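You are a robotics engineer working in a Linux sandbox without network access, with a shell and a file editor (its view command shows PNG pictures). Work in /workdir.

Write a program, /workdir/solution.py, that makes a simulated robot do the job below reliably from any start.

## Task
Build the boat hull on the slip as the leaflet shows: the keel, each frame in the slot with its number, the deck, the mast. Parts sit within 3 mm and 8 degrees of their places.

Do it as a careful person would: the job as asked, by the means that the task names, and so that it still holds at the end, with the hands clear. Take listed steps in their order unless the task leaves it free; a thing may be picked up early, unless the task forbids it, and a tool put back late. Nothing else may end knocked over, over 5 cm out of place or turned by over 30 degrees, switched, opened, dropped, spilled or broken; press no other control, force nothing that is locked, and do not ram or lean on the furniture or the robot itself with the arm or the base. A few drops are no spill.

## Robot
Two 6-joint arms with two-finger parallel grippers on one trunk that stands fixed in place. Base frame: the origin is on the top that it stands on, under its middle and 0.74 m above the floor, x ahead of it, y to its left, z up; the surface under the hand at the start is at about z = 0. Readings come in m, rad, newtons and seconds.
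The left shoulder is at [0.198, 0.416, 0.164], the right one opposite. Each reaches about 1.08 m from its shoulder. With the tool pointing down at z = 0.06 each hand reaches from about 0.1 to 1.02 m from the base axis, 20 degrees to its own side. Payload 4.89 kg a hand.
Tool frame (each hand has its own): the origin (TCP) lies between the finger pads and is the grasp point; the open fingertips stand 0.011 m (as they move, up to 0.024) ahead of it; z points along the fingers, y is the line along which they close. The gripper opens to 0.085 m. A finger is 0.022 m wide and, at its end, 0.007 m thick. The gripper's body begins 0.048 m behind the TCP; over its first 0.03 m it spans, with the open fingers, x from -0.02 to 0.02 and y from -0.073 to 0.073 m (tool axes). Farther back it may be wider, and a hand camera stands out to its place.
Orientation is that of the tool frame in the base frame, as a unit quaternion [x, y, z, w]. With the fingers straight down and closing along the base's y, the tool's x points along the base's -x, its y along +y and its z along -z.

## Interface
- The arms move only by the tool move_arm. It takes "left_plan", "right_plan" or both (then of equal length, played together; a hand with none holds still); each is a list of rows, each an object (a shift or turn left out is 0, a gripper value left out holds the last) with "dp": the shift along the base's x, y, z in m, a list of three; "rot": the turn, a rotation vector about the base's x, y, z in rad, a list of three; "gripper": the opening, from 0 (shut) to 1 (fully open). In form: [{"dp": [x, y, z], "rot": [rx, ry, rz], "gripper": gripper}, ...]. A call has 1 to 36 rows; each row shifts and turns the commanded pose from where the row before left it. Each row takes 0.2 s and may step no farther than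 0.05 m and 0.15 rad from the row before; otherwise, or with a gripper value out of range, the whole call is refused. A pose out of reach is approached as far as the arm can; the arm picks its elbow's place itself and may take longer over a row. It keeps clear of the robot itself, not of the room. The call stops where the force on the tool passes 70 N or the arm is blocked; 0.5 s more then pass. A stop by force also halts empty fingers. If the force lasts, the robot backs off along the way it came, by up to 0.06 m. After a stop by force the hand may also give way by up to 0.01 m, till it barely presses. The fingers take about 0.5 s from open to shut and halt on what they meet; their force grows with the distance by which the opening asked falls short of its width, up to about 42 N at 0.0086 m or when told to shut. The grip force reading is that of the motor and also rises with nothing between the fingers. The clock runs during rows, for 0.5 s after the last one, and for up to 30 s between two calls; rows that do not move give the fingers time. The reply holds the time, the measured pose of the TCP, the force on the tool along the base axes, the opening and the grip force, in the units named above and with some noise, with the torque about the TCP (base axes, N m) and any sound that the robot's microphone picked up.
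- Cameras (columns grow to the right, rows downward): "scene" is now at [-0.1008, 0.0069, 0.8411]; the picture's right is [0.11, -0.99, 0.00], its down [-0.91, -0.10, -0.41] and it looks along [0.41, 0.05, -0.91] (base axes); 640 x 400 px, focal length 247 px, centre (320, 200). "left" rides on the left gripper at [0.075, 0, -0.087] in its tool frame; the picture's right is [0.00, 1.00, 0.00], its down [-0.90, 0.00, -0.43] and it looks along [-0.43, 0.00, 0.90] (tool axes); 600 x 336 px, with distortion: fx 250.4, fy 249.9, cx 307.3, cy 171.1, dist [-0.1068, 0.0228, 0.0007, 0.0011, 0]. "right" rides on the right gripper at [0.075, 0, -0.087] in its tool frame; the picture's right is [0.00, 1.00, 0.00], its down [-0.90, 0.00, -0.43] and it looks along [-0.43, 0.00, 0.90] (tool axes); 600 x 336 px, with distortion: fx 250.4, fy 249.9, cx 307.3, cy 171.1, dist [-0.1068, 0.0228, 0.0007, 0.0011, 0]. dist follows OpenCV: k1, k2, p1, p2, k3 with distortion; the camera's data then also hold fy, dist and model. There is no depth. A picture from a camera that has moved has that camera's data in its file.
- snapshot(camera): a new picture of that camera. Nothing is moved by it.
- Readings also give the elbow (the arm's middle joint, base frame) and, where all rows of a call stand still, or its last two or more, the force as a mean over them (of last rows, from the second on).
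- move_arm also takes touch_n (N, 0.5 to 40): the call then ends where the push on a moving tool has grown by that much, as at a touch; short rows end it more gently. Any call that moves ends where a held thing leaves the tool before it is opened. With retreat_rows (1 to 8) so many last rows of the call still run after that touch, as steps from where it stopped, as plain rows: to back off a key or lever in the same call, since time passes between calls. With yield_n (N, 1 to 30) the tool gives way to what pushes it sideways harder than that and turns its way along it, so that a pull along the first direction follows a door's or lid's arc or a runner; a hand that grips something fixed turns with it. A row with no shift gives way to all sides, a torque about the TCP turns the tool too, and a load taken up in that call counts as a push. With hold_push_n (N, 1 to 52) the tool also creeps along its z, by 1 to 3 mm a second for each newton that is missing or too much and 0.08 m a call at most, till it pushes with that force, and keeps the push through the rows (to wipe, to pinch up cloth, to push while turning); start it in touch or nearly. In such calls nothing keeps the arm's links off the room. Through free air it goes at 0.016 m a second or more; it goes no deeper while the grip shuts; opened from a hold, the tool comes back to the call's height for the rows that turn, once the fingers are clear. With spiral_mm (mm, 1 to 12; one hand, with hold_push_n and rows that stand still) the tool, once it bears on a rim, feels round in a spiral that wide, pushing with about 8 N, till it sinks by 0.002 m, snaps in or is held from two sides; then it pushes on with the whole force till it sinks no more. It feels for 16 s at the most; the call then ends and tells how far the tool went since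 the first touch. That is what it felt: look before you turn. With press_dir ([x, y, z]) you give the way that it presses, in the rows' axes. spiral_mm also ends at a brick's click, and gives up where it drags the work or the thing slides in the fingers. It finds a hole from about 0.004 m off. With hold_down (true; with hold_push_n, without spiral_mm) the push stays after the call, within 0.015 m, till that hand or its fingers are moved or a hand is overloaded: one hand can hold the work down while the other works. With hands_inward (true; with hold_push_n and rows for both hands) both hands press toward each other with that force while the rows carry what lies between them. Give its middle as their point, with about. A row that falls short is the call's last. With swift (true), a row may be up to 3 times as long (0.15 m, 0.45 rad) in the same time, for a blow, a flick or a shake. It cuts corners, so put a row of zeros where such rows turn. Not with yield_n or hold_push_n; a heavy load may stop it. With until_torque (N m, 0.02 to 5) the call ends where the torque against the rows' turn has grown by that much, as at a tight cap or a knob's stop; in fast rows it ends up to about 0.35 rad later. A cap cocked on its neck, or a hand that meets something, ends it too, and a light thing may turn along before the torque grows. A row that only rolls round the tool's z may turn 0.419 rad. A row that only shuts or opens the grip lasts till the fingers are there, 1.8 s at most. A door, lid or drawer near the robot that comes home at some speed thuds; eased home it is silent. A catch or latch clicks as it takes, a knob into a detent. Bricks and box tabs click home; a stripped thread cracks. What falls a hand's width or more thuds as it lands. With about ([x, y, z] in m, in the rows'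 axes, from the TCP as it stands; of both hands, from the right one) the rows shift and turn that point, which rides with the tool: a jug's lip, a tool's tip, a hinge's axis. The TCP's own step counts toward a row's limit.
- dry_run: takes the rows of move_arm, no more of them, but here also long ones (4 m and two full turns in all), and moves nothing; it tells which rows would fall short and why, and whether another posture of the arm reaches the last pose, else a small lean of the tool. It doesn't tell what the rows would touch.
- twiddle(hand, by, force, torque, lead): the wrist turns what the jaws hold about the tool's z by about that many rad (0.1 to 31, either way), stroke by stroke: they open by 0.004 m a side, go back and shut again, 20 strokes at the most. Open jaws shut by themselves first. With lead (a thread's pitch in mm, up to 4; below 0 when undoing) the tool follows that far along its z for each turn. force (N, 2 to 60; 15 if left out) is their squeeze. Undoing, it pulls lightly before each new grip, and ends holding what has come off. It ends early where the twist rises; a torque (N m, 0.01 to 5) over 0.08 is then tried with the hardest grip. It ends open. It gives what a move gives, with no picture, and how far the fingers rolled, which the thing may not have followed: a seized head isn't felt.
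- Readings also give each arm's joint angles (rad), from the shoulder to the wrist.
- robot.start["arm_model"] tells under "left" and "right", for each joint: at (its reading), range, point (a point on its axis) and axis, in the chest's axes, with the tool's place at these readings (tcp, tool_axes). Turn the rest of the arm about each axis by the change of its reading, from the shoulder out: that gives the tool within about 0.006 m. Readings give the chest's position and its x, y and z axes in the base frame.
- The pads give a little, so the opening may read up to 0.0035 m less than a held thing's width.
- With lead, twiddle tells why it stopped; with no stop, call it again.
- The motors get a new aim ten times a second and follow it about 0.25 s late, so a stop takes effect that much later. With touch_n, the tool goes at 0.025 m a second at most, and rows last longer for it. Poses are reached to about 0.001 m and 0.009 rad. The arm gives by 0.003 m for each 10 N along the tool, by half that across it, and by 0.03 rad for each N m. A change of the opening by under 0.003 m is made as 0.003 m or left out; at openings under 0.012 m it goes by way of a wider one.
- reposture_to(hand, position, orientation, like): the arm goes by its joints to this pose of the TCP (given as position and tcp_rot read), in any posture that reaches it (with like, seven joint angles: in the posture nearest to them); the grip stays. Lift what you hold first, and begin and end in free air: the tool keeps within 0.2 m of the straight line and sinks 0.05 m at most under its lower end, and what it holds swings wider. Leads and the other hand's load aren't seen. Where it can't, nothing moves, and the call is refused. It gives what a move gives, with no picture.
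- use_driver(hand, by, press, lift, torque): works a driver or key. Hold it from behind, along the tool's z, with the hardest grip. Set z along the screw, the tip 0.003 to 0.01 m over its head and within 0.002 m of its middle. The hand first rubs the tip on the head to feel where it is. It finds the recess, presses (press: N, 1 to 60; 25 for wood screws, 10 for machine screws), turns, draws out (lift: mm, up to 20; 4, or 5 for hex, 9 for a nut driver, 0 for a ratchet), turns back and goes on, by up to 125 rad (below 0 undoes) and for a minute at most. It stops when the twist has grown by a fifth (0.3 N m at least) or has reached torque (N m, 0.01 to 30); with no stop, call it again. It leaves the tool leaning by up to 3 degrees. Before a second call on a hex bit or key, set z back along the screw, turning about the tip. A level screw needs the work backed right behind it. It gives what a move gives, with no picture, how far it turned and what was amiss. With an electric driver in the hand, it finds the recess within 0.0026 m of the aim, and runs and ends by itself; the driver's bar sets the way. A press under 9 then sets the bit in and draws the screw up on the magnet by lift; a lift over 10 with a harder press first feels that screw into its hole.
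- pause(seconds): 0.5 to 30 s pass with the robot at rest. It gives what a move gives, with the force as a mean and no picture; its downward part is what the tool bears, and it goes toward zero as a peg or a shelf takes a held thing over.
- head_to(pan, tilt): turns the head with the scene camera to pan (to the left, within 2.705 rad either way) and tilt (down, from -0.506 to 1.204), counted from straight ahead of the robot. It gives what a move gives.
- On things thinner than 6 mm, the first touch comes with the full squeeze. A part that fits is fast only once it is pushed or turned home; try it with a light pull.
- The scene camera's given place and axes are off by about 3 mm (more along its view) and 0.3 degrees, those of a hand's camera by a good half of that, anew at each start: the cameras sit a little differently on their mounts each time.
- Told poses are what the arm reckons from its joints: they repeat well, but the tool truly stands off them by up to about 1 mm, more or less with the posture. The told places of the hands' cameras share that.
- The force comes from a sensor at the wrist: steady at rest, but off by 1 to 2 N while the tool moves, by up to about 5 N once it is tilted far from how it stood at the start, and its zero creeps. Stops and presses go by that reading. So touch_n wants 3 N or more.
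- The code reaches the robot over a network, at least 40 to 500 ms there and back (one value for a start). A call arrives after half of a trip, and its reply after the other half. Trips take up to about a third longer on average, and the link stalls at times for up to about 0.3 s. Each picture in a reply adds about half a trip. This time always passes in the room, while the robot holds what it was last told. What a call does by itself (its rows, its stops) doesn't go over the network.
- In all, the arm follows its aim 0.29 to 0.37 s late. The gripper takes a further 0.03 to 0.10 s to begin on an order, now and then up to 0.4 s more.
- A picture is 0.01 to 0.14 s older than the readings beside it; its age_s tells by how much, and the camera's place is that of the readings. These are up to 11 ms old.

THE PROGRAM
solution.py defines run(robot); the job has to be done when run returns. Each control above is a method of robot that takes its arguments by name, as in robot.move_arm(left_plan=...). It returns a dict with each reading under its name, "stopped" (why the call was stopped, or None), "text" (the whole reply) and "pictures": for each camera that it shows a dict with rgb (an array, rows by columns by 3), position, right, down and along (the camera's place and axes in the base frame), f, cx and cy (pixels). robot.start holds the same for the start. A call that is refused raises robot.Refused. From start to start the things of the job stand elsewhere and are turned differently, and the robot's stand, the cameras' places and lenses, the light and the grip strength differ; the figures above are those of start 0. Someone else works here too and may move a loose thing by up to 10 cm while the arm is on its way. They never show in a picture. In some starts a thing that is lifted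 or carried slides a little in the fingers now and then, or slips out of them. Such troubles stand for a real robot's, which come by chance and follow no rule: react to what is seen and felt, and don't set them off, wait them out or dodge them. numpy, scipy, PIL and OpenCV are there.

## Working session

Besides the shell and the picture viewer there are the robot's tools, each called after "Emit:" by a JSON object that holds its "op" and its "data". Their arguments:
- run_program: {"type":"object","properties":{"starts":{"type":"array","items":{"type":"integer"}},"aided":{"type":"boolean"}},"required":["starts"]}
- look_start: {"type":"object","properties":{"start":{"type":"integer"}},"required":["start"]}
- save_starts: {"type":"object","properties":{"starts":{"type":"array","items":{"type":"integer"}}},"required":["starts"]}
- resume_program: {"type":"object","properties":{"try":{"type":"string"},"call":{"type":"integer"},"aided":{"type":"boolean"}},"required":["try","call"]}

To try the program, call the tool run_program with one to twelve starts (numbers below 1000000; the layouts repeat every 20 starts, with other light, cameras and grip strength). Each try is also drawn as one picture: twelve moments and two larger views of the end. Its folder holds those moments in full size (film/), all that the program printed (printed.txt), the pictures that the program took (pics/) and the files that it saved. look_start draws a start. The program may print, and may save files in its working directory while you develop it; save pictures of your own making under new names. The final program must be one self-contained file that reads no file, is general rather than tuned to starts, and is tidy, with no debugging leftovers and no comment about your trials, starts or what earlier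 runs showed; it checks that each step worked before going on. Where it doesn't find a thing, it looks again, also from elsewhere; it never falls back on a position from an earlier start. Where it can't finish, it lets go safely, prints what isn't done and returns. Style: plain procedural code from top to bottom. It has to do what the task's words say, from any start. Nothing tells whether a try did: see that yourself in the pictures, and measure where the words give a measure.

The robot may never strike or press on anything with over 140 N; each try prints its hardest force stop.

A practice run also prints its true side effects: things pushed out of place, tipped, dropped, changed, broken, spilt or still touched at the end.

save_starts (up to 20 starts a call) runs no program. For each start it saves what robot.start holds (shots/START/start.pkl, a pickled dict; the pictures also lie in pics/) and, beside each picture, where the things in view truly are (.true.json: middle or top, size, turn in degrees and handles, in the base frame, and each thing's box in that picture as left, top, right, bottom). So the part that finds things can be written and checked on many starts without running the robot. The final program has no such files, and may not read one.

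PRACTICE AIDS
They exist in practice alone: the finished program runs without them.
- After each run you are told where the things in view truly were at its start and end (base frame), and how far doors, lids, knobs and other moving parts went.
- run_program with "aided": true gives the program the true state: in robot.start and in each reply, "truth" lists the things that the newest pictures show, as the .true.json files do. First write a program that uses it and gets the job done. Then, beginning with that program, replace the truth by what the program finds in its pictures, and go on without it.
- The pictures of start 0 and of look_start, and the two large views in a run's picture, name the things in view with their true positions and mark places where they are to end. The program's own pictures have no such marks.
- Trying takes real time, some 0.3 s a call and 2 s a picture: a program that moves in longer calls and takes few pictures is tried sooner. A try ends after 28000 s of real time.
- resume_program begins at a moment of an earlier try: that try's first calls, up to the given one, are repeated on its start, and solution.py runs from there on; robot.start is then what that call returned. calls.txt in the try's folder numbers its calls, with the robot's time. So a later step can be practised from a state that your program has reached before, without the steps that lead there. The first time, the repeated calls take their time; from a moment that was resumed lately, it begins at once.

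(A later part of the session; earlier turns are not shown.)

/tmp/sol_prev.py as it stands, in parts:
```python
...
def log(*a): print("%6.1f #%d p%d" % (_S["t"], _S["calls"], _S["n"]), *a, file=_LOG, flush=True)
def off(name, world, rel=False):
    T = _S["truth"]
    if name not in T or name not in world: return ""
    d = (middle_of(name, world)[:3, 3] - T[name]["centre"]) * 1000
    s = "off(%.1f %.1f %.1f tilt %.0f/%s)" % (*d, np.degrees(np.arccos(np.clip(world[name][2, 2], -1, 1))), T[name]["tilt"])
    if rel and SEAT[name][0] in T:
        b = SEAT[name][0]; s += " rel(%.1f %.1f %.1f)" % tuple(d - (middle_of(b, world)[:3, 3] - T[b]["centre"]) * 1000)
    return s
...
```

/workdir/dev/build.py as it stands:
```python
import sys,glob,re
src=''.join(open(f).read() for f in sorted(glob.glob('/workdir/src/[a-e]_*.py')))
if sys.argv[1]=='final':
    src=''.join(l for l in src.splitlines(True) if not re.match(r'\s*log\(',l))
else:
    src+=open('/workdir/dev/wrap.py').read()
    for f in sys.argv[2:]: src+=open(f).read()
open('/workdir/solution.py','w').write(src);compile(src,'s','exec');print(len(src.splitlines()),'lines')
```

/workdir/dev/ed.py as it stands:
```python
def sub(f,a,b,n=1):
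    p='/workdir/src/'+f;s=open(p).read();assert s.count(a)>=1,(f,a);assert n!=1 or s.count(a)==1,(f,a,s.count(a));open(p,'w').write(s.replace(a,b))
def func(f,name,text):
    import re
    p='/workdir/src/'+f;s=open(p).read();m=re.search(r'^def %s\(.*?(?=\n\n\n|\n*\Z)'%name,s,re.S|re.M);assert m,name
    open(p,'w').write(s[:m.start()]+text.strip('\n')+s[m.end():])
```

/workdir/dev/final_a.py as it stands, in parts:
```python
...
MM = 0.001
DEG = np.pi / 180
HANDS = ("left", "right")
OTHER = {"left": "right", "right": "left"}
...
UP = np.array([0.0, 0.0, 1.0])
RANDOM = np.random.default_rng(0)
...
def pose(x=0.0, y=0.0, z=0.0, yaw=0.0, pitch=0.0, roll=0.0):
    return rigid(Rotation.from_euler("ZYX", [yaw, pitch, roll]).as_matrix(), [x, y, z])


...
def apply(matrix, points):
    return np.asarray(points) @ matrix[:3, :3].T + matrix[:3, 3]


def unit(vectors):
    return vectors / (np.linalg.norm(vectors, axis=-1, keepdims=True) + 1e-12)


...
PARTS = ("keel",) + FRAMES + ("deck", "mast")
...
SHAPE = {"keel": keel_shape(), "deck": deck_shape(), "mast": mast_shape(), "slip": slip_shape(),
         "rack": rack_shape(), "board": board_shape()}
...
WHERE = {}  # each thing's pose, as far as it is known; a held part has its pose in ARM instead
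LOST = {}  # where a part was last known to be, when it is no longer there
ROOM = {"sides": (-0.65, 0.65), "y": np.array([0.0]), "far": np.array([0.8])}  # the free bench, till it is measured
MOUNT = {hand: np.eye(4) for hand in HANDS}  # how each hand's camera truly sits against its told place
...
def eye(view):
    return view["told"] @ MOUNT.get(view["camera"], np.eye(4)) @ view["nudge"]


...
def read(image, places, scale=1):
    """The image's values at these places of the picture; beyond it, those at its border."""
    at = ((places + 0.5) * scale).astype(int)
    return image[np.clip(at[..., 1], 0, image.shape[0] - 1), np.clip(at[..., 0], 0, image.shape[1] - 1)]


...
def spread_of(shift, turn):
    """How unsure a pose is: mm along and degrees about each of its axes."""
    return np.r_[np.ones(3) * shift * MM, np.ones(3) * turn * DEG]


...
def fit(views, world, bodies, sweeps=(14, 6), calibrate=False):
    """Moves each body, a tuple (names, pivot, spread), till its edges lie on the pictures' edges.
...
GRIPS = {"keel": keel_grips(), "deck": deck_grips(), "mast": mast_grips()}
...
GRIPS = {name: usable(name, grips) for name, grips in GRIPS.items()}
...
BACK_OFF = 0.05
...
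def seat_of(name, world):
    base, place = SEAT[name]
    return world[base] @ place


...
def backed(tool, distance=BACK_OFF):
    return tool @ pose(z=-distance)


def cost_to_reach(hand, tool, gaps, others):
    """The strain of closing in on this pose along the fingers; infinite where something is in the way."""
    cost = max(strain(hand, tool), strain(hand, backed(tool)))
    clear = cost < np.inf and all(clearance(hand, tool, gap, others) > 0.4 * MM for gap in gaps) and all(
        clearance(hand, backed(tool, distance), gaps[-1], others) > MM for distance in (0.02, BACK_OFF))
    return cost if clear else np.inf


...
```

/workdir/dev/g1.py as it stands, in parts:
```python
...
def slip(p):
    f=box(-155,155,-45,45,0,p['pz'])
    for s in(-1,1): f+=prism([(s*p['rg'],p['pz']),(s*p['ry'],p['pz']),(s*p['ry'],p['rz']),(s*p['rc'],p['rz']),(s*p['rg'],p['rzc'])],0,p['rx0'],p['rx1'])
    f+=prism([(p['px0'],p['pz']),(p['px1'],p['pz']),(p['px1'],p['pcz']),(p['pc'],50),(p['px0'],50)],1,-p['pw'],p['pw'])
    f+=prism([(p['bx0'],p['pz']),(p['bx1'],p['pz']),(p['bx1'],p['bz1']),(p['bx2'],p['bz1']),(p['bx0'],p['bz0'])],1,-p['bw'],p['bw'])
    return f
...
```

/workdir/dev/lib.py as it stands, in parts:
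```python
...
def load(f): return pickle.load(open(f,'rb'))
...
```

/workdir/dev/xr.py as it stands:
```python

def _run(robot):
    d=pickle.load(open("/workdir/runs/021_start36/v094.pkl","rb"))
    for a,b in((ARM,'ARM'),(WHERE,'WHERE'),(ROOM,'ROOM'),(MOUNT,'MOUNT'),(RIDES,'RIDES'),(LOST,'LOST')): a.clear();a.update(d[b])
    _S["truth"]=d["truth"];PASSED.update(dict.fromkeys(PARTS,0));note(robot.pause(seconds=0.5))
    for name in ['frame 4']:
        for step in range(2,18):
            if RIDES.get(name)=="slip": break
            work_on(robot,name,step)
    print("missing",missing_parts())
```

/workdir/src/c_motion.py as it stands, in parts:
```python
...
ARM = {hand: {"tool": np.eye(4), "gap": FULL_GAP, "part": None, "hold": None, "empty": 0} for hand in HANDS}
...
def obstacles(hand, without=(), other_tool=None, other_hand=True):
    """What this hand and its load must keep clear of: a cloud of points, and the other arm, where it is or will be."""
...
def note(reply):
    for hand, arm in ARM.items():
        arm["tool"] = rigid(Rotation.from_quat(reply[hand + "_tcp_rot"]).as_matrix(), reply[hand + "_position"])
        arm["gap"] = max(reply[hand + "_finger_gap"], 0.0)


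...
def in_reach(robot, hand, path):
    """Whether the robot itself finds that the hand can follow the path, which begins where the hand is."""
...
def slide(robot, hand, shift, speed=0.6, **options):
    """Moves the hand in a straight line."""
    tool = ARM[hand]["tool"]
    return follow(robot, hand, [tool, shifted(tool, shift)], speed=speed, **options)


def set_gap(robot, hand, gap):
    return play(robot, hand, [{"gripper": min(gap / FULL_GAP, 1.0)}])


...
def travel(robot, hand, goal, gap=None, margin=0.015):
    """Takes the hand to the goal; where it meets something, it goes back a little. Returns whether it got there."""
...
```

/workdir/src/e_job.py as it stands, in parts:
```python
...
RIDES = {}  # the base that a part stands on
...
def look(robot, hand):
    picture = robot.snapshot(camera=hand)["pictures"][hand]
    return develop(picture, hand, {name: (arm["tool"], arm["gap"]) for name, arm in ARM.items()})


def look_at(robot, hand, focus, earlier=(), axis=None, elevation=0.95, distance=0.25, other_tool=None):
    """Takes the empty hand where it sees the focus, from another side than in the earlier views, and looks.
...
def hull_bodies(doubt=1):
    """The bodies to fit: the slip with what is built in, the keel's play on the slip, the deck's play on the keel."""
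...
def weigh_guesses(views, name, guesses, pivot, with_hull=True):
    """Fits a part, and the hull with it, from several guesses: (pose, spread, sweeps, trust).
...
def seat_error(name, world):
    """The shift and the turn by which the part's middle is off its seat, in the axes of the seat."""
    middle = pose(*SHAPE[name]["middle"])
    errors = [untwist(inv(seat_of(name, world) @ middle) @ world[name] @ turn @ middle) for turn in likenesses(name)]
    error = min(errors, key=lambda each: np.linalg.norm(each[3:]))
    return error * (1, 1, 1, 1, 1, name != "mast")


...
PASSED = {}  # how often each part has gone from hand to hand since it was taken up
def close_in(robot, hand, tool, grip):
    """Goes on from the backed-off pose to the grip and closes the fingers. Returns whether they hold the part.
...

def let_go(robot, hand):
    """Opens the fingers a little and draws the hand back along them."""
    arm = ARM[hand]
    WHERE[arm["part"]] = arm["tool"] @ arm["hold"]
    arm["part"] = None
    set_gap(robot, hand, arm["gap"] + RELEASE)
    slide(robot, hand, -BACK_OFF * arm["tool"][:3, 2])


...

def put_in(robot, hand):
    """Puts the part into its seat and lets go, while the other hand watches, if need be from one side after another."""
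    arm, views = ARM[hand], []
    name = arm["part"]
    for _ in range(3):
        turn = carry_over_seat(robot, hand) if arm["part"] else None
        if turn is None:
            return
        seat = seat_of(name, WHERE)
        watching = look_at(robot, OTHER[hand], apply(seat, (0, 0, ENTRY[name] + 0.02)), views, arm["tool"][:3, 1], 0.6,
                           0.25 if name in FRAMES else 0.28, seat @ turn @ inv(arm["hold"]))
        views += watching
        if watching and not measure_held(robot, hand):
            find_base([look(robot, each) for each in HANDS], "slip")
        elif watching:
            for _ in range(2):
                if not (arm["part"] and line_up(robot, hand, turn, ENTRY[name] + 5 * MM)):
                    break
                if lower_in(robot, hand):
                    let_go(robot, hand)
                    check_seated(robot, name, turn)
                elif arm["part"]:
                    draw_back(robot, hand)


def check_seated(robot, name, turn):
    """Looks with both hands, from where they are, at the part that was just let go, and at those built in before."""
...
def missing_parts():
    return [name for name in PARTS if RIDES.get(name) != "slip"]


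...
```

View /tmp/a.png

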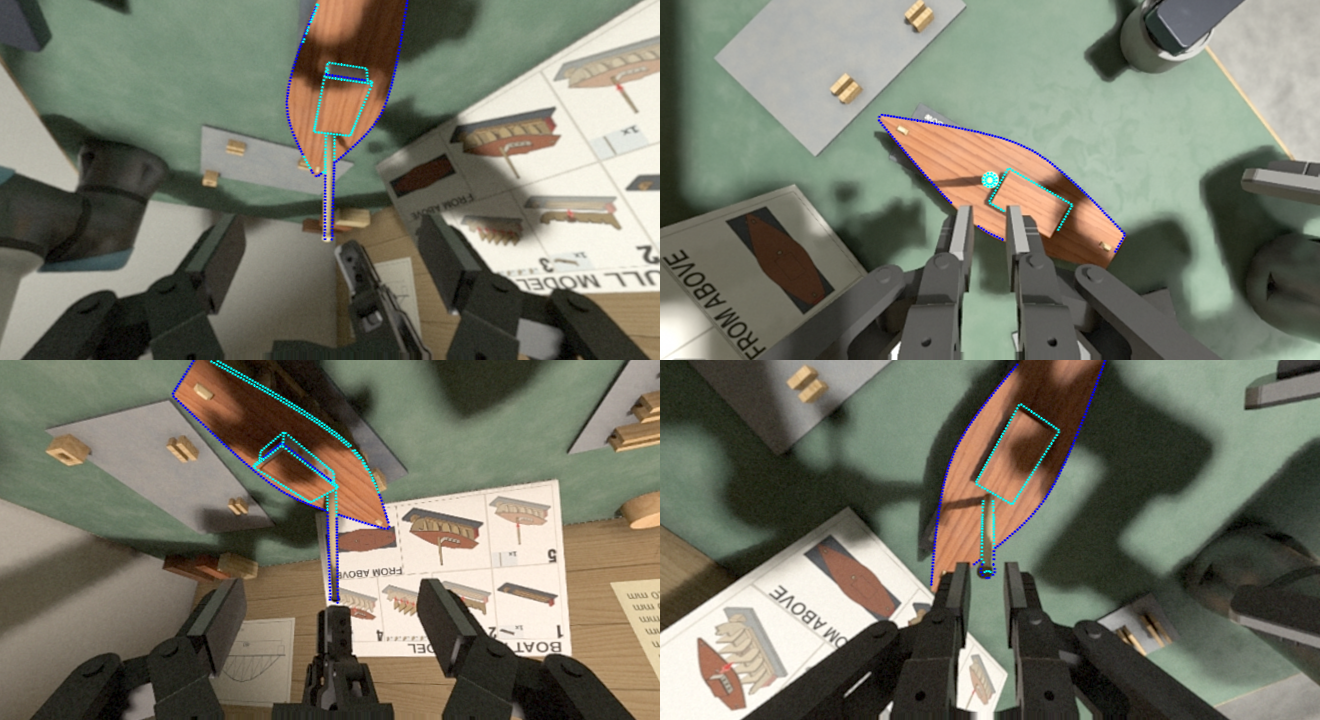

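```bash
cd /workdir; cat > /tmp/e4.py <<'EOF'
exec(open('/workdir/dev/ed.py').read())
E='e_job.py'
sub(E,'''                    let_go(robot, hand)
                    check_seated(robot, name, turn)
''','''                    let_go(robot, hand)
                    if name == "mast":
                        right_mast(robot, hand)
                    check_seated(robot, name, turn)
''')
sub(E,'''def put_in(robot, hand):
''','''def lean_of_mast(robot, hand):
    """Looks at the mast in its socket, with this hand at right angles to the other. Returns how its middle is off."""
    seat = seat_of("mast", WHERE)
    across = np.cross(UP, ARM[OTHER[hand]]["tool"][:3, 3] - seat[:3, 3])
    look_at(robot, hand, apply(seat, SHAPE["mast"]["middle"]), axis=across, elevation=0.6, distance=0.26)
    guess = (seat, spread_of(0.5, 1.5), (8,), 1)
    world, _ = weigh_guesses([look(robot, each) for each in HANDS], "mast", [guess], seat)
    if not world:
        return np.zeros(3)
    WHERE.update(world)
    log("   lean", np.round(seat_error("mast", WHERE)[:3] / MM, 1), off("mast", WHERE, True))
    return seat[:3, :3] @ seat_error("mast", WHERE)[:3] * (1, 1, 0)


def right_mast(robot, hand):
    """The mast has play in its socket: where it leans, the fingers close round it to stand it upright, and let go."""
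    lean = lean_of_mast(robot, hand)
    for _ in range(3):
        if np.linalg.norm(lean) < 1.3 * MM:
            return
        seat, others, options = seat_of("mast", WHERE), obstacles(hand, ("mast",)), []
        for grip in GRIPS["mast"]:
            tool = seat @ grip["tool"]
            if tool[2, 2] < -0.6 and grip["cost"] < 0.7:
                cost = grip["cost"] + cost_to_reach(hand, tool, (grip["width"], grip["gap"]), others)
                options.append((cost - 4 * abs(tool[:3, 1] @ unit(lean)), tool, grip))
        for cost, tool, grip in sorted(options, key=lambda option: option[0])[:4]:
            log("   right", np.round(tool[:3, 3], 3), np.round(tool[:3, 2], 2), round(cost, 2))
            if (cost < np.inf and travel(robot, hand, backed(tool), grip["gap"])
                    and in_reach(robot, hand, [ARM[hand]["tool"], tool]) and close_in(robot, hand, tool, grip)):
                set_gap(robot, hand, grip["gap"])
                slide(robot, hand, -BACK_OFF * tool[:3, 2])
                break
        lean = lean_of_mast(robot, hand)


def put_in(robot, hand):
''')
EOF
python3 /tmp/e4.py; cat dev/mkres.py; for r in 028_start40 018_start31 021_start30; do grep "seat error mast" runs/$r/log.txt | tail -1; done
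```

```text
# RUN pic part [more parts] -> dev/xr.py that restores the state after that picture and works on these parts; prints the call
import sys,re
run,pic=sys.argv[1],int(sys.argv[2])
calls=[l.split() for l in open(f'/workdir/runs/{run}/calls.txt') if 'snapshot' in l]
print('resume',run,'call',int(calls[pic-1][0]))
open('/workdir/dev/xr.py','w').write(f'''
def _run(robot):
    d=pickle.load(open("/workdir/runs/{run}/v{pic:03d}.pkl","rb"))
    for a,b in((ARM,'ARM'),(WHERE,'WHERE'),(ROOM,'ROOM'),(MOUNT,'MOUNT'),(RIDES,'RIDES'),(LOST,'LOST')): a.clear();a.update(d[b])
    _S["truth"]=d["truth"];PASSED.update(dict.fromkeys(PARTS,0));note(robot.pause(seconds=0.5))
    for name in {sys.argv[3:]}:
        for step in range(2,18):
            if RIDES.get(name)=="slip": break
            work_on(robot,name,step)
    print("missing",missing_parts())
''')
1246.3 #601 p148    seat error mast [2.3 0.9 0.1] [-0.3  1.2  0. ] proud 0.2
 437.5 #281 p94    seat error mast [-1.6 -1.1  0.1] [ 1.1 -0.6  0. ] proud 0.2
1659.0 #760 p188    seat error mast [-1.9  2.4  0.3] [-1.4 -1.2 -0. ] proud 0.5
```

```bash
cd /workdir; cat > dev/mkres2.py <<'EOF'
import sys
run,pic,hand=sys.argv[1],int(sys.argv[2]),sys.argv[3]
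calls=[l.split() for l in open(f'/workdir/runs/{run}/calls.txt') if 'snapshot' in l]
print('resume',run,'call',int(calls[pic-1][0]))
open('/workdir/dev/xr.py','w').write(f'''
def _tr():
    T=_S["truth"];y=np.radians(T["deck"]["yaw"]);d=1000*np.subtract(T["mast"]["centre"],T["deck"]["centre"])[:2]
    log("TRUE",np.round([d@[np.cos(y),np.sin(y)]-13,d@[-np.sin(y),np.cos(y)]],1),T["mast"]["tilt"],T["deck"]["centre"],T["slip"]["centre"])
def _run(robot):
    d=pickle.load(open("/workdir/runs/{run}/v{pic:03d}.pkl","rb"))
    for a,b in((ARM,'ARM'),(WHERE,'WHERE'),(ROOM,'ROOM'),(MOUNT,'MOUNT'),(RIDES,'RIDES'),(LOST,'LOST')): a.clear();a.update(d[b])
    _S["truth"]=d["truth"];PASSED.update(dict.fromkeys(PARTS,0));note(robot.pause(seconds=0.5))
    hand="{hand}"
    for k in range(5):
        _tr();right_mast(robot,hand);check_seated(robot,"mast",np.eye(4));_tr();log("==",missing_parts())
        if k==4: break
        RIDES.pop("mast",None)
        seat=seat_of("mast",WHERE);others=obstacles(hand,("mast",))
        gs=[g for g in GRIPS["mast"] if g["cost"]==0 and cost_to_reach(hand,seat@g["tool"],(g["gap"],),others)<0.3]
        g=gs[RANDOM.integers(len(gs))];tool=seat@g["tool"]@pose(y=0.0055*RANDOM.choice([-1,1]))
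        if travel(robot,hand,backed(tool),g["gap"]) and close_in(robot,hand,tool,g):
            set_gap(robot,hand,g["gap"]);slide(robot,hand,-BACK_OFF*tool[:3,2])
        look(robot,OTHER[hand])
''')
EOF
python3 dev/mkres2.py 018_start31 94 right; python3 dev/build.py dev dev/xr.py
```

```text
resume 018_start31 call 281
1975 lines
```

Emit:
{"op": "resume_program", "data": {"try": "018_start31", "call": 281, "aided": true}}

```text
start 31: the program ran to its end; ended at 600 s after 133 calls; force stops 0; side effects: none; picture: runs/029_start31/film.png
truly, at the start (base frame, m): building slip middle [0.308, 0.018, 0.025], turned -70.0 degrees; boat keel middle [0.335, -0.221, 0.051], turned 5.0 degrees; bow frame middle [0.396, 0.285, 0.038], turned -114.0 degrees; fore frame middle [0.27, 0.341, 0.038], turned -114.0 degrees; midship frame middle [0.438, 0.266, 0.038], turned -114.0 degrees; aft frame middle [0.354, 0.304, 0.038], turned -114.0 degrees; stern frame middle [0.312, 0.322, 0.038], turned -114.0 degrees; boat deck middle [0.44, -0.318, 0.021], turned -170.0 degrees; boat mast middle [0.221, -0.377, 0.099], turned -85.0 degrees; leaflet middle [0.634, 0.037, 0.133], turned -92.0 degrees; frame rack board middle [0.354, 0.304, 0.016], turned -114.0 degrees; keel and deck board middle [0.34, -0.287, 0.017], turned -85.0 degrees; pear bowl blank middle [0.68, 0.465, 0.021], turned -171.0 degrees
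truly, at the end (base frame, m): building slip middle [0.308, 0.018, 0.025], turned -70.0 degrees; boat keel middle [0.31, 0.012, 0.055], turned -70.0 degrees; bow frame middle [0.338, -0.062, 0.058], turned -160.0 degrees; fore frame middle [0.322, -0.02, 0.058], turned -160.0 degrees; midship frame middle [0.307, 0.021, 0.058], turned -160.0 degrees; aft frame middle [0.292, 0.062, 0.058], turned -160.0 degrees; stern frame middle [0.277, 0.103, 0.058], turned -160.0 degrees; boat deck middle [0.311, 0.012, 0.101], turned -70.0 degrees; boat mast middle [0.315, 0.0, 0.135], turned -36.0 degrees; frame rack board middle [0.351, 0.305, 0.016], turned -114.0 degrees; keel and deck board middle [0.34, -0.287, 0.017], turned -85.0 degrees; leaflet middle [0.634, 0.037, 0.133], turned -92.0 degrees
```

```bash
cd /workdir; grep -v " try \|let go" runs/029_start31/log.txt | sed 's/  */ /g' | cut -c1-170
```

```text
 438.9 #1 p0 TRUE [ 2.5 -1.4] 2 [0.311, 0.012, 0.101] [0.308, 0.018, 0.025]
 442.1 #6 p3 lean [ 1.3 -0.6 -0.3] off(-0.1 -1.0 0.2 tilt 2/2) rel(0.5 1.1 0.1)
 442.1 #6 p3 right [ 0.315 -0.003 0.204] [-0. 0.01 -1. ] -3.97
 451.8 #12 p3 shut on 0.0084 for 0.008400000000000001
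 457.8 #19 p6 lean [-1.1 0.3 0.1] off(-0.1 -1.9 0.6 tilt 0/0) rel(0.4 0.7 0.5)
 457.8 #21 p8 seat error mast [-1.2 0.1 0.1] [ 0. -0.3 -0. ] proud 0.2
 457.8 #21 p8 TRUE [-0.4 -0.3] 0 [0.311, 0.012, 0.101] [0.308, 0.018, 0.025]
 457.8 #21 p8 == []
 470.1 #26 p8 MOVED frame 1 [0.338, -0.062, 0.058] -160.0 -> [0.335, -0.063, 0.058] -160.0 5
 470.1 #26 p8 MOVED frame 2 [0.322, -0.02, 0.058] -160.0 -> [0.32, -0.022, 0.058] -160.0 5
 470.1 #26 p8 MOVED deck [0.311, 0.012, 0.101] -70.0 -> [0.306, 0.01, 0.101] -70.0 5
 470.1 #26 p8 MOVED mast [0.315, 0.0, 0.135] -32.0 -> [0.311, -0.004, 0.136] -37.0 2
 470.1 #26 p8 shut on 0.0084 for 0.008400000000000001
 471.2 #27 p8 MOVED keel [0.308, 0.011, 0.055] -70.0 -> [0.311, 0.012, 0.055] -70.0 0
 471.2 #27 p8 MOVED frame 1 [0.335, -0.063, 0.058] -160.0 -> [0.338, -0.062, 0.058] -160.0 0
 471.2 #27 p8 MOVED deck [0.306, 0.01, 0.101] -70.0 -> [0.311, 0.012, 0.101] -70.0 0
 471.2 #27 p8 MOVED mast [0.311, -0.004, 0.136] -37.0 -> [0.316, -0.002, 0.135] -36.0 2
 472.9 #29 p9 TRUE [ 1.9 -0.1] 2 [0.311, 0.012, 0.101] [0.308, 0.018, 0.025]
 477.1 #34 p12 lean [1.5 0.2 0. ] off(0.4 -2.6 0.5 tilt 2/2) rel(0.3 0.3 0.4)
 477.1 #34 p12 right [ 0.316 -0.004 0.203] [-0. 0.01 -1. ] -3.97
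 486.4 #40 p12 shut on 0.0084 for 0.008400000000000001
 492.0 #47 p15 lean [-0.9 -0.4 0.1] off(0.1 -2.2 0.5 tilt 0/0) rel(-0.2 0.3 0.5)
 492.0 #49 p17 seat error mast [-1.3 -0.2 0.1] [ 0.2 -0.3 -0. ] proud 0.1
 492.0 #49 p17 TRUE [-0.4 -0.3] 0 [0.311, 0.012, 0.101] [0.308, 0.018, 0.025]
 492.0 #49 p17 == []
 502.5 #54 p17 MOVED frame 2 [0.322, -0.021, 0.058] -160.0 -> [0.325, -0.02, 0.058] -160.0 5
 502.5 #54 p17 MOVED frame 3 [0.307, 0.02, 0.058] -160.0 -> [0.31, 0.021, 0.058] -160.0 5
 502.5 #54 p17 MOVED frame 4 [0.292, 0.062, 0.058] -160.0 -> [0.295, 0.063, 0.058] -160.0 5
 502.5 #54 p17 MOVED frame 5 [0.277, 0.103, 0.058] -160.0 -> [0.28, 0.104, 0.058] -160.0 5
 502.5 #54 p17 MOVED deck [0.311, 0.012, 0.101] -70.0 -> [0.315, 0.013, 0.101] -70.0 5
 502.5 #54 p17 MOVED mast [0.315, 0.0, 0.135] -36.0 -> [0.32, -0.001, 0.135] -37.0 2
 502.5 #54 p17 shut on 0.0084 for 0.008400000000000001
 505.4 #57 p18 TRUE [1.6 2.1] 4 [0.315, 0.013, 0.101] [0.308, 0.018, 0.025]
 508.5 #62 p21 lean [ 1. 0.4 -0.3] off(0.8 -2.0 0.2 tilt 5/4) rel(-0.1 0.3 0.0)
 508.5 #64 p23 seat error mast [0.9 1.3 0.4] [-0.3 1. 0. ] proud 0.5
 508.5 #64 p23 TRUE [1.6 2.1] 4 [0.315, 0.013, 0.101] [0.308, 0.018, 0.025]
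 508.5 #64 p23 == []
 520.7 #69 p23 MOVED mast [0.322, 0.0, 0.135] -36.0 -> [0.324, 0.003, 0.135] -36.0 5
 520.7 #69 p23 shut on 0.0084 for 0.008400000000000001
 523.7 #72 p24 TRUE [-0.9 4.1] 5 [0.315, 0.014, 0.101] [0.308, 0.018, 0.025]
 527.9 #77 p27 lean [-1.8 2.1 -0. ] off(1.4 -2.4 0.1 tilt 5/5) rel(-0.0 0.8 0.2)
 527.9 #77 p27 right [0.327 0. 0.203] [-0.06 -0.02 -1. ] -3.91
 538.8 #83 p27 MOVED mast [0.323, 0.004, 0.135] -37.0 -> [0.321, 0.001, 0.135] -37.0 3
 538.8 #83 p27 shut on 0.0084 for 0.008400000000000001
 545.6 #90 p30 lean [-0.5 1.8 0.2] off(1.4 -2.0 0.2 tilt 5/5) rel(0.3 1.5 0.4)
 545.6 #90 p30 right [0.327 0. 0.203] [-0.07 -0.02 -1. ] -3.86
 556.9 #96 p30 shut on 0.0088 for 0.008400000000000001
 558.1 #97 p30 MOVED deck [0.314, 0.013, 0.101] -70.0 -> [0.31, 0.012, 0.101] -70.0 0
 558.1 #97 p30 MOVED mast [0.321, 0.002, 0.135] -36.0 -> [0.315, 0.0, 0.135] -36.0 0
 564.6 #103 p33 lean [-1.4 2.2 0.5] off(2.0 -2.7 0.4 tilt 1/2) rel(0.7 0.8 0.9)
 564.6 #103 p33 right [ 0.318 -0.004 0.203] [-0.02 0. -1. ] -4.0
 575.1 #109 p33 shut on 0.0088 for 0.008400000000000001
 582.0 #116 p36 lean [ 1.1 -0.3 -0.1] off(0.5 -3.3 -0.1 tilt 1/2) rel(0.0 0.6 0.3)
 582.0 #118 p38 seat error mast [ 1.5 -0.5 -0.1] [0.2 0.9 0. ] proud 0.0
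 582.0 #118 p38 TRUE [ 1.9 -0.1] 2 [0.31, 0.012, 0.101] [0.308, 0.018, 0.025]
 582.0 #118 p38 == []
 592.5 #123 p38 MOVED deck [0.31, 0.012, 0.101] -70.0 -> [0.307, 0.011, 0.101] -70.0 3
 592.5 #123 p38 MOVED mast [0.315, -0.002, 0.135] -36.0 -> [0.311, -0.002, 0.135] -36.0 1
 592.5 #123 p38 shut on 0.0084 for 0.008400000000000001
 593.6 #124 p38 MOVED deck [0.307, 0.011, 0.101] -70.0 -> [0.311, 0.012, 0.101] -70.0 0
 593.6 #124 p38 MOVED mast [0.311, -0.002, 0.135] -36.0 -> [0.316, 0.001, 0.135] -36.0 1
 595.4 #126 p39 TRUE [-0.4 -0.3] 0 [0.311, 0.012, 0.101] [0.308, 0.018, 0.025]
 598.5 #131 p42 lean [-0.7 -0.2 -0.1] off(-0.5 -2.4 0.3 tilt 0/0) rel(0.2 0.3 0.3)
 598.5 #133 p44 seat error mast [-1.1 -0. 0. ] [ 0.1 -0.3 -0. ] proud 0.1
 598.5 #133 p44 TRUE [-0.4 -0.3] 0 [0.311, 0.012, 0.101] [0.308, 0.018, 0.025]
 598.5 #133 p44 == []
 598.5 #133 p44 END cpu 14
```

```bash
cd /workdir; python3 - <<'EOF'
import glob,pickle,numpy as np
for d in sorted(sum([glob.glob('/workdir/runs/%s_*'%n) for n in '015 017 018 019 020 021 028'.split()],[])):
    out=[]
    fs=sorted(glob.glob(d+'/v*.pkl'))
    for f in fs[20::2]+fs[-1:]:
        p=pickle.load(open(f,'rb'))
        if p['RIDES'].get('keel')=='slip' and p['truth']['keel']['tilt']>0: out.append((f[-7:-4],p['truth']['keel']['tilt']))
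    if out: print(d[-11:],len(fs),out[:6],out[-1])
EOF
cat > /tmp/e5.py <<'EOF'
exec(open('/workdir/dev/ed.py').read())
E='e_job.py'
func(E,'lean_of_mast','''
def lean_of_mast(robot, hand):
    """Looks at the mast in its socket, with this hand at right angles to the other. Returns the way that it leans."""
    seat = seat_of("mast", WHERE)
    across = np.cross(UP, ARM[OTHER[hand]]["tool"][:3, 3] - seat[:3, 3])
    look_at(robot, hand, apply(seat, SHAPE["mast"]["middle"]), axis=across, elevation=0.6, distance=0.26)
    guess = (seat, spread_of(0.5, 2.5), (10, 5), 1)
    world, _ = weigh_guesses([look(robot, each) for each in HANDS], "mast", [guess], seat)
    if not world:
        return np.zeros(3)
    WHERE.update(world)
    log("   lean", np.round(WHERE["mast"][:2, 2] / DEG, 2), np.round(seat_error("mast", WHERE)[:3] / MM, 1), off("mast", WHERE, True))
    return WHERE["mast"][:3, 2] * (1, 1, 0)


def upright_grip(grip):
    """The tool's pose for this grip on a mast that stands plumb in its socket."""
    return pose(*seat_of("mast", WHERE)[:3, 3]) @ grip["tool"]
''')
func(E,'right_mast','''
def right_mast(robot, hand):
    """The mast has play in its socket: where it leans, the fingers close round it to stand it upright, and let go."""
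    for _ in range(3):
        lean = lean_of_mast(robot, hand)
        if np.linalg.norm(lean) < 0.8 * DEG:
            return
        others, options = obstacles(hand, ("mast",)), []
        for grip in GRIPS["mast"]:
            if grip["tool"][2, 2] < -0.6 and grip["cost"] < 0.7:
                cost = grip["cost"] + cost_to_reach(hand, upright_grip(grip), (grip["width"], grip["gap"]), others)
                options.append((cost - 4 * abs(grip["tool"][:3, 1] @ unit(lean)), grip))
        for cost, grip in sorted(options, key=lambda option: option[0])[:4]:
            tool = upright_grip(grip)
            if (cost < np.inf and travel(robot, hand, backed(tool), grip["gap"])
                    and in_reach(robot, hand, [ARM[hand]["tool"], tool])):
                WHERE.update(fit([look(robot, hand)], WHERE, hull_bodies(2), sweeps=(6,))[0])
                log("   right", np.round(tool[:3, 3], 4), np.round(upright_grip(grip)[:3, 3], 4), np.round(tool[:3, 2], 2), off("deck", WHERE))
                if close_in(robot, hand, upright_grip(grip), grip):
                    set_gap(robot, hand, grip["gap"])
                    slide(robot, hand, -BACK_OFF * tool[:3, 2])
                break
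''')
EOF
python3 /tmp/e5.py; sed -i 's/pose(y=0.0055\*/pose(y=0.0045*/' dev/mkres2.py; python3 dev/mkres2.py 018_start31 94 right; python3 dev/build.py dev dev/xr.py
```

```text
017_start14 235 [('185', 3), ('187', 3), ('189', 3), ('191', 3), ('193', 3), ('203', 1)] ('203', 1)
017_start17 206 [('183', 4), ('185', 3), ('187', 3), ('189', 3), ('191', 3), ('193', 3)] ('193', 3)
018_start33 112 [('101', 1)] ('101', 1)
019_start25 636 [('059', 2), ('065', 2), ('077', 1), ('089', 1), ('133', 2), ('141', 1)] ('617', 2)
021_start35 160 [('121', 1)] ('121', 1)
021_start36 248 [('183', 3), ('185', 3), ('187', 3), ('189', 3), ('191', 2), ('193', 2)] ('199', 2)
028_start43 171 [('137', 1), ('139', 1), ('141', 1), ('143', 1), ('145', 1), ('153', 2)] ('163', 3)
resume 018_start31 call 281
1981 lines
```

Emit:
{"op": "resume_program", "data": {"try": "018_start31", "call": 281, "aided": true}}

```text
start 31: the program ran to its end; ended at 580 s after 124 calls; force stops 0; side effects: none; picture: runs/030_start31/film.png
truly, at the start (base frame, m): building slip middle [0.308, 0.018, 0.025], turned -70.0 degrees; boat keel middle [0.335, -0.221, 0.051], turned 5.0 degrees; bow frame middle [0.396, 0.285, 0.038], turned -114.0 degrees; fore frame middle [0.27, 0.341, 0.038], turned -114.0 degrees; midship frame middle [0.438, 0.266, 0.038], turned -114.0 degrees; aft frame middle [0.354, 0.304, 0.038], turned -114.0 degrees; stern frame middle [0.312, 0.322, 0.038], turned -114.0 degrees; boat deck middle [0.44, -0.318, 0.021], turned -170.0 degrees; boat mast middle [0.221, -0.377, 0.099], turned -85.0 degrees; leaflet middle [0.634, 0.037, 0.133], turned -92.0 degrees; frame rack board middle [0.354, 0.304, 0.016], turned -114.0 degrees; keel and deck board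 middle [0.34, -0.287, 0.017], turned -85.0 degrees; pear bowl blank middle [0.68, 0.465, 0.021], turned -171.0 degrees
truly, at the end (base frame, m): building slip middle [0.308, 0.018, 0.025], turned -70.0 degrees; boat keel middle [0.311, 0.012, 0.055], turned -70.0 degrees; bow frame middle [0.338, -0.062, 0.058], turned -160.0 degrees; fore frame middle [0.323, -0.021, 0.058], turned -160.0 degrees; midship frame middle [0.308, 0.021, 0.058], turned -160.0 degrees; aft frame middle [0.293, 0.062, 0.058], turned -160.0 degrees; stern frame middle [0.277, 0.103, 0.058], turned -160.0 degrees; boat deck middle [0.311, 0.012, 0.101], turned -70.0 degrees; boat mast middle [0.315, 0.0, 0.135], turned -37.0 degrees; frame rack board middle [0.351, 0.305, 0.016], turned -114.0 degrees; keel and deck board middle [0.34, -0.287, 0.017], turned -85.0 degrees; leaflet middle [0.634, 0.037, 0.133], turned -92.0 degrees
```

```bash
cd /workdir; grep -v " try \|let go\|MOVED frame\|shut on" runs/030_start31/log.txt | sed 's/  */ /g' | cut -c1-170
```

```text
 438.9 #1 p0 TRUE [ 2.5 -1.4] 2 [0.311, 0.012, 0.101] [0.308, 0.018, 0.025]
 442.1 #6 p3 lean [-0.36 -2.06] [ 1.6 -0.7 -0.2] off(-0.3 -0.9 0.2 tilt 2/2) rel(0.3 0.8 0.2)
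 447.0 #10 p4 right [ 0.3149 -0.0016 0.2035] [3.149e-01 1.000e-04 2.034e-01] [ 0. 0. -1.] off(-1.1 -0.0 -0.1 tilt 1/0)
 453.6 #13 p4 MOVED mast [0.315, -0.003, 0.135] -32.0 -> [0.315, 0.0, 0.135] -32.0 0
 459.5 #20 p7 lean [ 0.4 -1.5] [ 1.2 0.3 -0.1] off(0.6 -0.3 0.4 tilt 2/1) rel(1.1 0.7 0.3)
 463.6 #24 p8 right [ 0.315 -0.0009 0.2036] [ 3.150e-01 -1.000e-04 2.034e-01] [ 0. 0. -1.] off(-1.0 -0.3 -0.1 tilt 1/0)
 475.0 #34 p11 lean [-0.13 -0.38] [-0.7 -0. -0.1] off(-0.3 -0.6 0.5 tilt 0/0) rel(0.1 0.4 0.4)
 475.0 #36 p13 seat error mast [-0.7 -0.1 0.1] [ 0.1 0.1 -0. ] proud 0.1
 475.0 #36 p13 TRUE [-0.4 -0.3] 0 [0.311, 0.012, 0.101] [0.308, 0.018, 0.025]
 475.0 #36 p13 == []
 488.7 #44 p14 TRUE [ 0.6 -0.7] 0 [0.31, 0.014, 0.101] [0.308, 0.018, 0.025]
 492.1 #49 p17 lean [-0.24 -0. ] [ 0.2 -0.1 0. ] off(0.6 -2.2 0.6 tilt 0/0) rel(0.5 0.6 0.5)
 492.1 #51 p19 seat error mast [ 0.2 -0.1 0.2] [ 0.3 -0. -0. ] proud 0.2
 492.1 #51 p19 TRUE [ 0.6 -0.7] 0 [0.31, 0.014, 0.101] [0.308, 0.018, 0.025]
 492.1 #51 p19 == []
 503.5 #56 p19 MOVED deck [0.31, 0.014, 0.101] -70.0 -> [0.313, 0.015, 0.101] -70.0 2
 503.5 #56 p19 MOVED mast [0.314, 0.001, 0.135] -34.0 -> [0.317, 0.002, 0.135] -35.0 1
 504.6 #57 p19 MOVED deck [0.313, 0.015, 0.101] -70.0 -> [0.31, 0.014, 0.101] -70.0 0
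 504.6 #57 p19 MOVED mast [0.317, 0.002, 0.135] -35.0 -> [0.314, 0.001, 0.135] -36.0 0
 506.4 #59 p20 TRUE [ 0.6 -0.7] 0 [0.31, 0.014, 0.101] [0.308, 0.018, 0.025]
 509.7 #64 p23 lean [-0.09 -0.09] [-0.1 0.1 0.1] off(0.0 -1.4 0.6 tilt 0/0) rel(0.5 0.8 0.6)
 509.7 #66 p25 seat error mast [-0.1 0.1 0.2] [ 0. -0. 0.] proud 0.2
 509.7 #66 p25 TRUE [ 0.6 -0.7] 0 [0.31, 0.014, 0.101] [0.308, 0.018, 0.025]
 509.7 #66 p25 == []
 520.6 #71 p25 MOVED deck [0.31, 0.014, 0.101] -70.0 -> [0.311, 0.011, 0.101] -70.0 0
 520.6 #71 p25 MOVED mast [0.314, 0.001, 0.135] -36.0 -> [0.316, -0.003, 0.135] -37.0 2
 523.5 #74 p26 TRUE [ 1.5 -1. ] 1 [0.31, 0.012, 0.101] [0.308, 0.018, 0.025]
 526.4 #79 p29 lean [ 0.02 -1.38] [ 0.2 -0.1 -0. ] off(0.2 -0.4 0.5 tilt 1/1) rel(0.5 1.4 0.4)
 530.4 #83 p30 right [ 0.3142 -0.0016 0.2035] [ 3.145e-01 -2.000e-04 2.034e-01] [ 0. 0. -1.] off(-0.5 -0.3 -0.0 tilt 1/0)
 541.9 #93 p33 lean [-0.06 -0.38] [-0.9 0.3 -0.1] off(0.5 -0.8 0.5 tilt 0/0) rel(0.4 0.6 0.4)
 541.9 #95 p35 seat error mast [-0.9 0.2 0.1] [ 0. 0. -0.] proud 0.1
 541.9 #95 p35 TRUE [-0.4 -0.3] 0 [0.31, 0.012, 0.101] [0.308, 0.018, 0.025]
 541.9 #95 p35 == []
 552.7 #100 p35 MOVED deck [0.31, 0.012, 0.101] -70.0 -> [0.307, 0.01, 0.101] -70.0 3
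 552.7 #100 p35 MOVED mast [0.314, 0.0, 0.135] -36.0 -> [0.313, -0.004, 0.136] -37.0 2
 553.8 #101 p35 MOVED mast [0.313, -0.004, 0.136] -37.0 -> [0.31, -0.005, 0.135] -37.0 4
 555.6 #103 p36 TRUE [ 2.1 -2.3] 4 [0.307, 0.01, 0.101] [0.308, 0.018, 0.025]
 558.9 #108 p39 lean [-2.75 -3.04] [ 1.9 -1.1 0. ] off(0.1 -1.6 0.4 tilt 4/4) rel(-0.1 0.1 0.5)
 565.0 #112 p40 right [ 0.3136 -0.0033 0.2035] [ 0.3137 -0.0009 0.2038] [ 0. 0. -1.] off(-0.0 0.7 0.2 tilt 2/3)
 569.5 #114 p40 MOVED deck [0.307, 0.01, 0.101] -70.0 -> [0.311, 0.012, 0.101] -70.0 0
 569.5 #114 p40 MOVED mast [0.31, -0.005, 0.135] -37.0 -> [0.315, 0.0, 0.135] -37.0 0
 578.2 #122 p43 lean [-0.06 0.06] [-0.9 0. -0.1] off(-1.1 -0.7 0.8 tilt 0/0) rel(-0.1 0.6 0.4)
 578.2 #124 p45 seat error mast [-0.9 0. 0.2] [ 0.1 -0.1 -0. ] proud 0.2
 578.2 #124 p45 TRUE [-0.4 -0.3] 0 [0.311, 0.012, 0.101] [0.308, 0.018, 0.025]
 578.2 #124 p45 == []
 578.2 #124 p45 END cpu 14
```

```bash
cd /workdir; python3 - <<'EOF'
exec(open('/workdir/dev/ed.py').read())
sub('e_job.py','''    """The mast has play in its socket: where it leans, the fingers close round it to stand it upright, and let go."""
''','''    """Stands a leaning mast upright by closing the fingers round it; that also rights a hull that heels on the slip."""
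''')
EOF
python3 dev/build.py final; awk 'length>120' solution.py | wc -l; grep -n " log(\|open(\|pickle\|truth" solution.py; cp solution.py dev/final_b.py
```

```text
1878 lines
0
```

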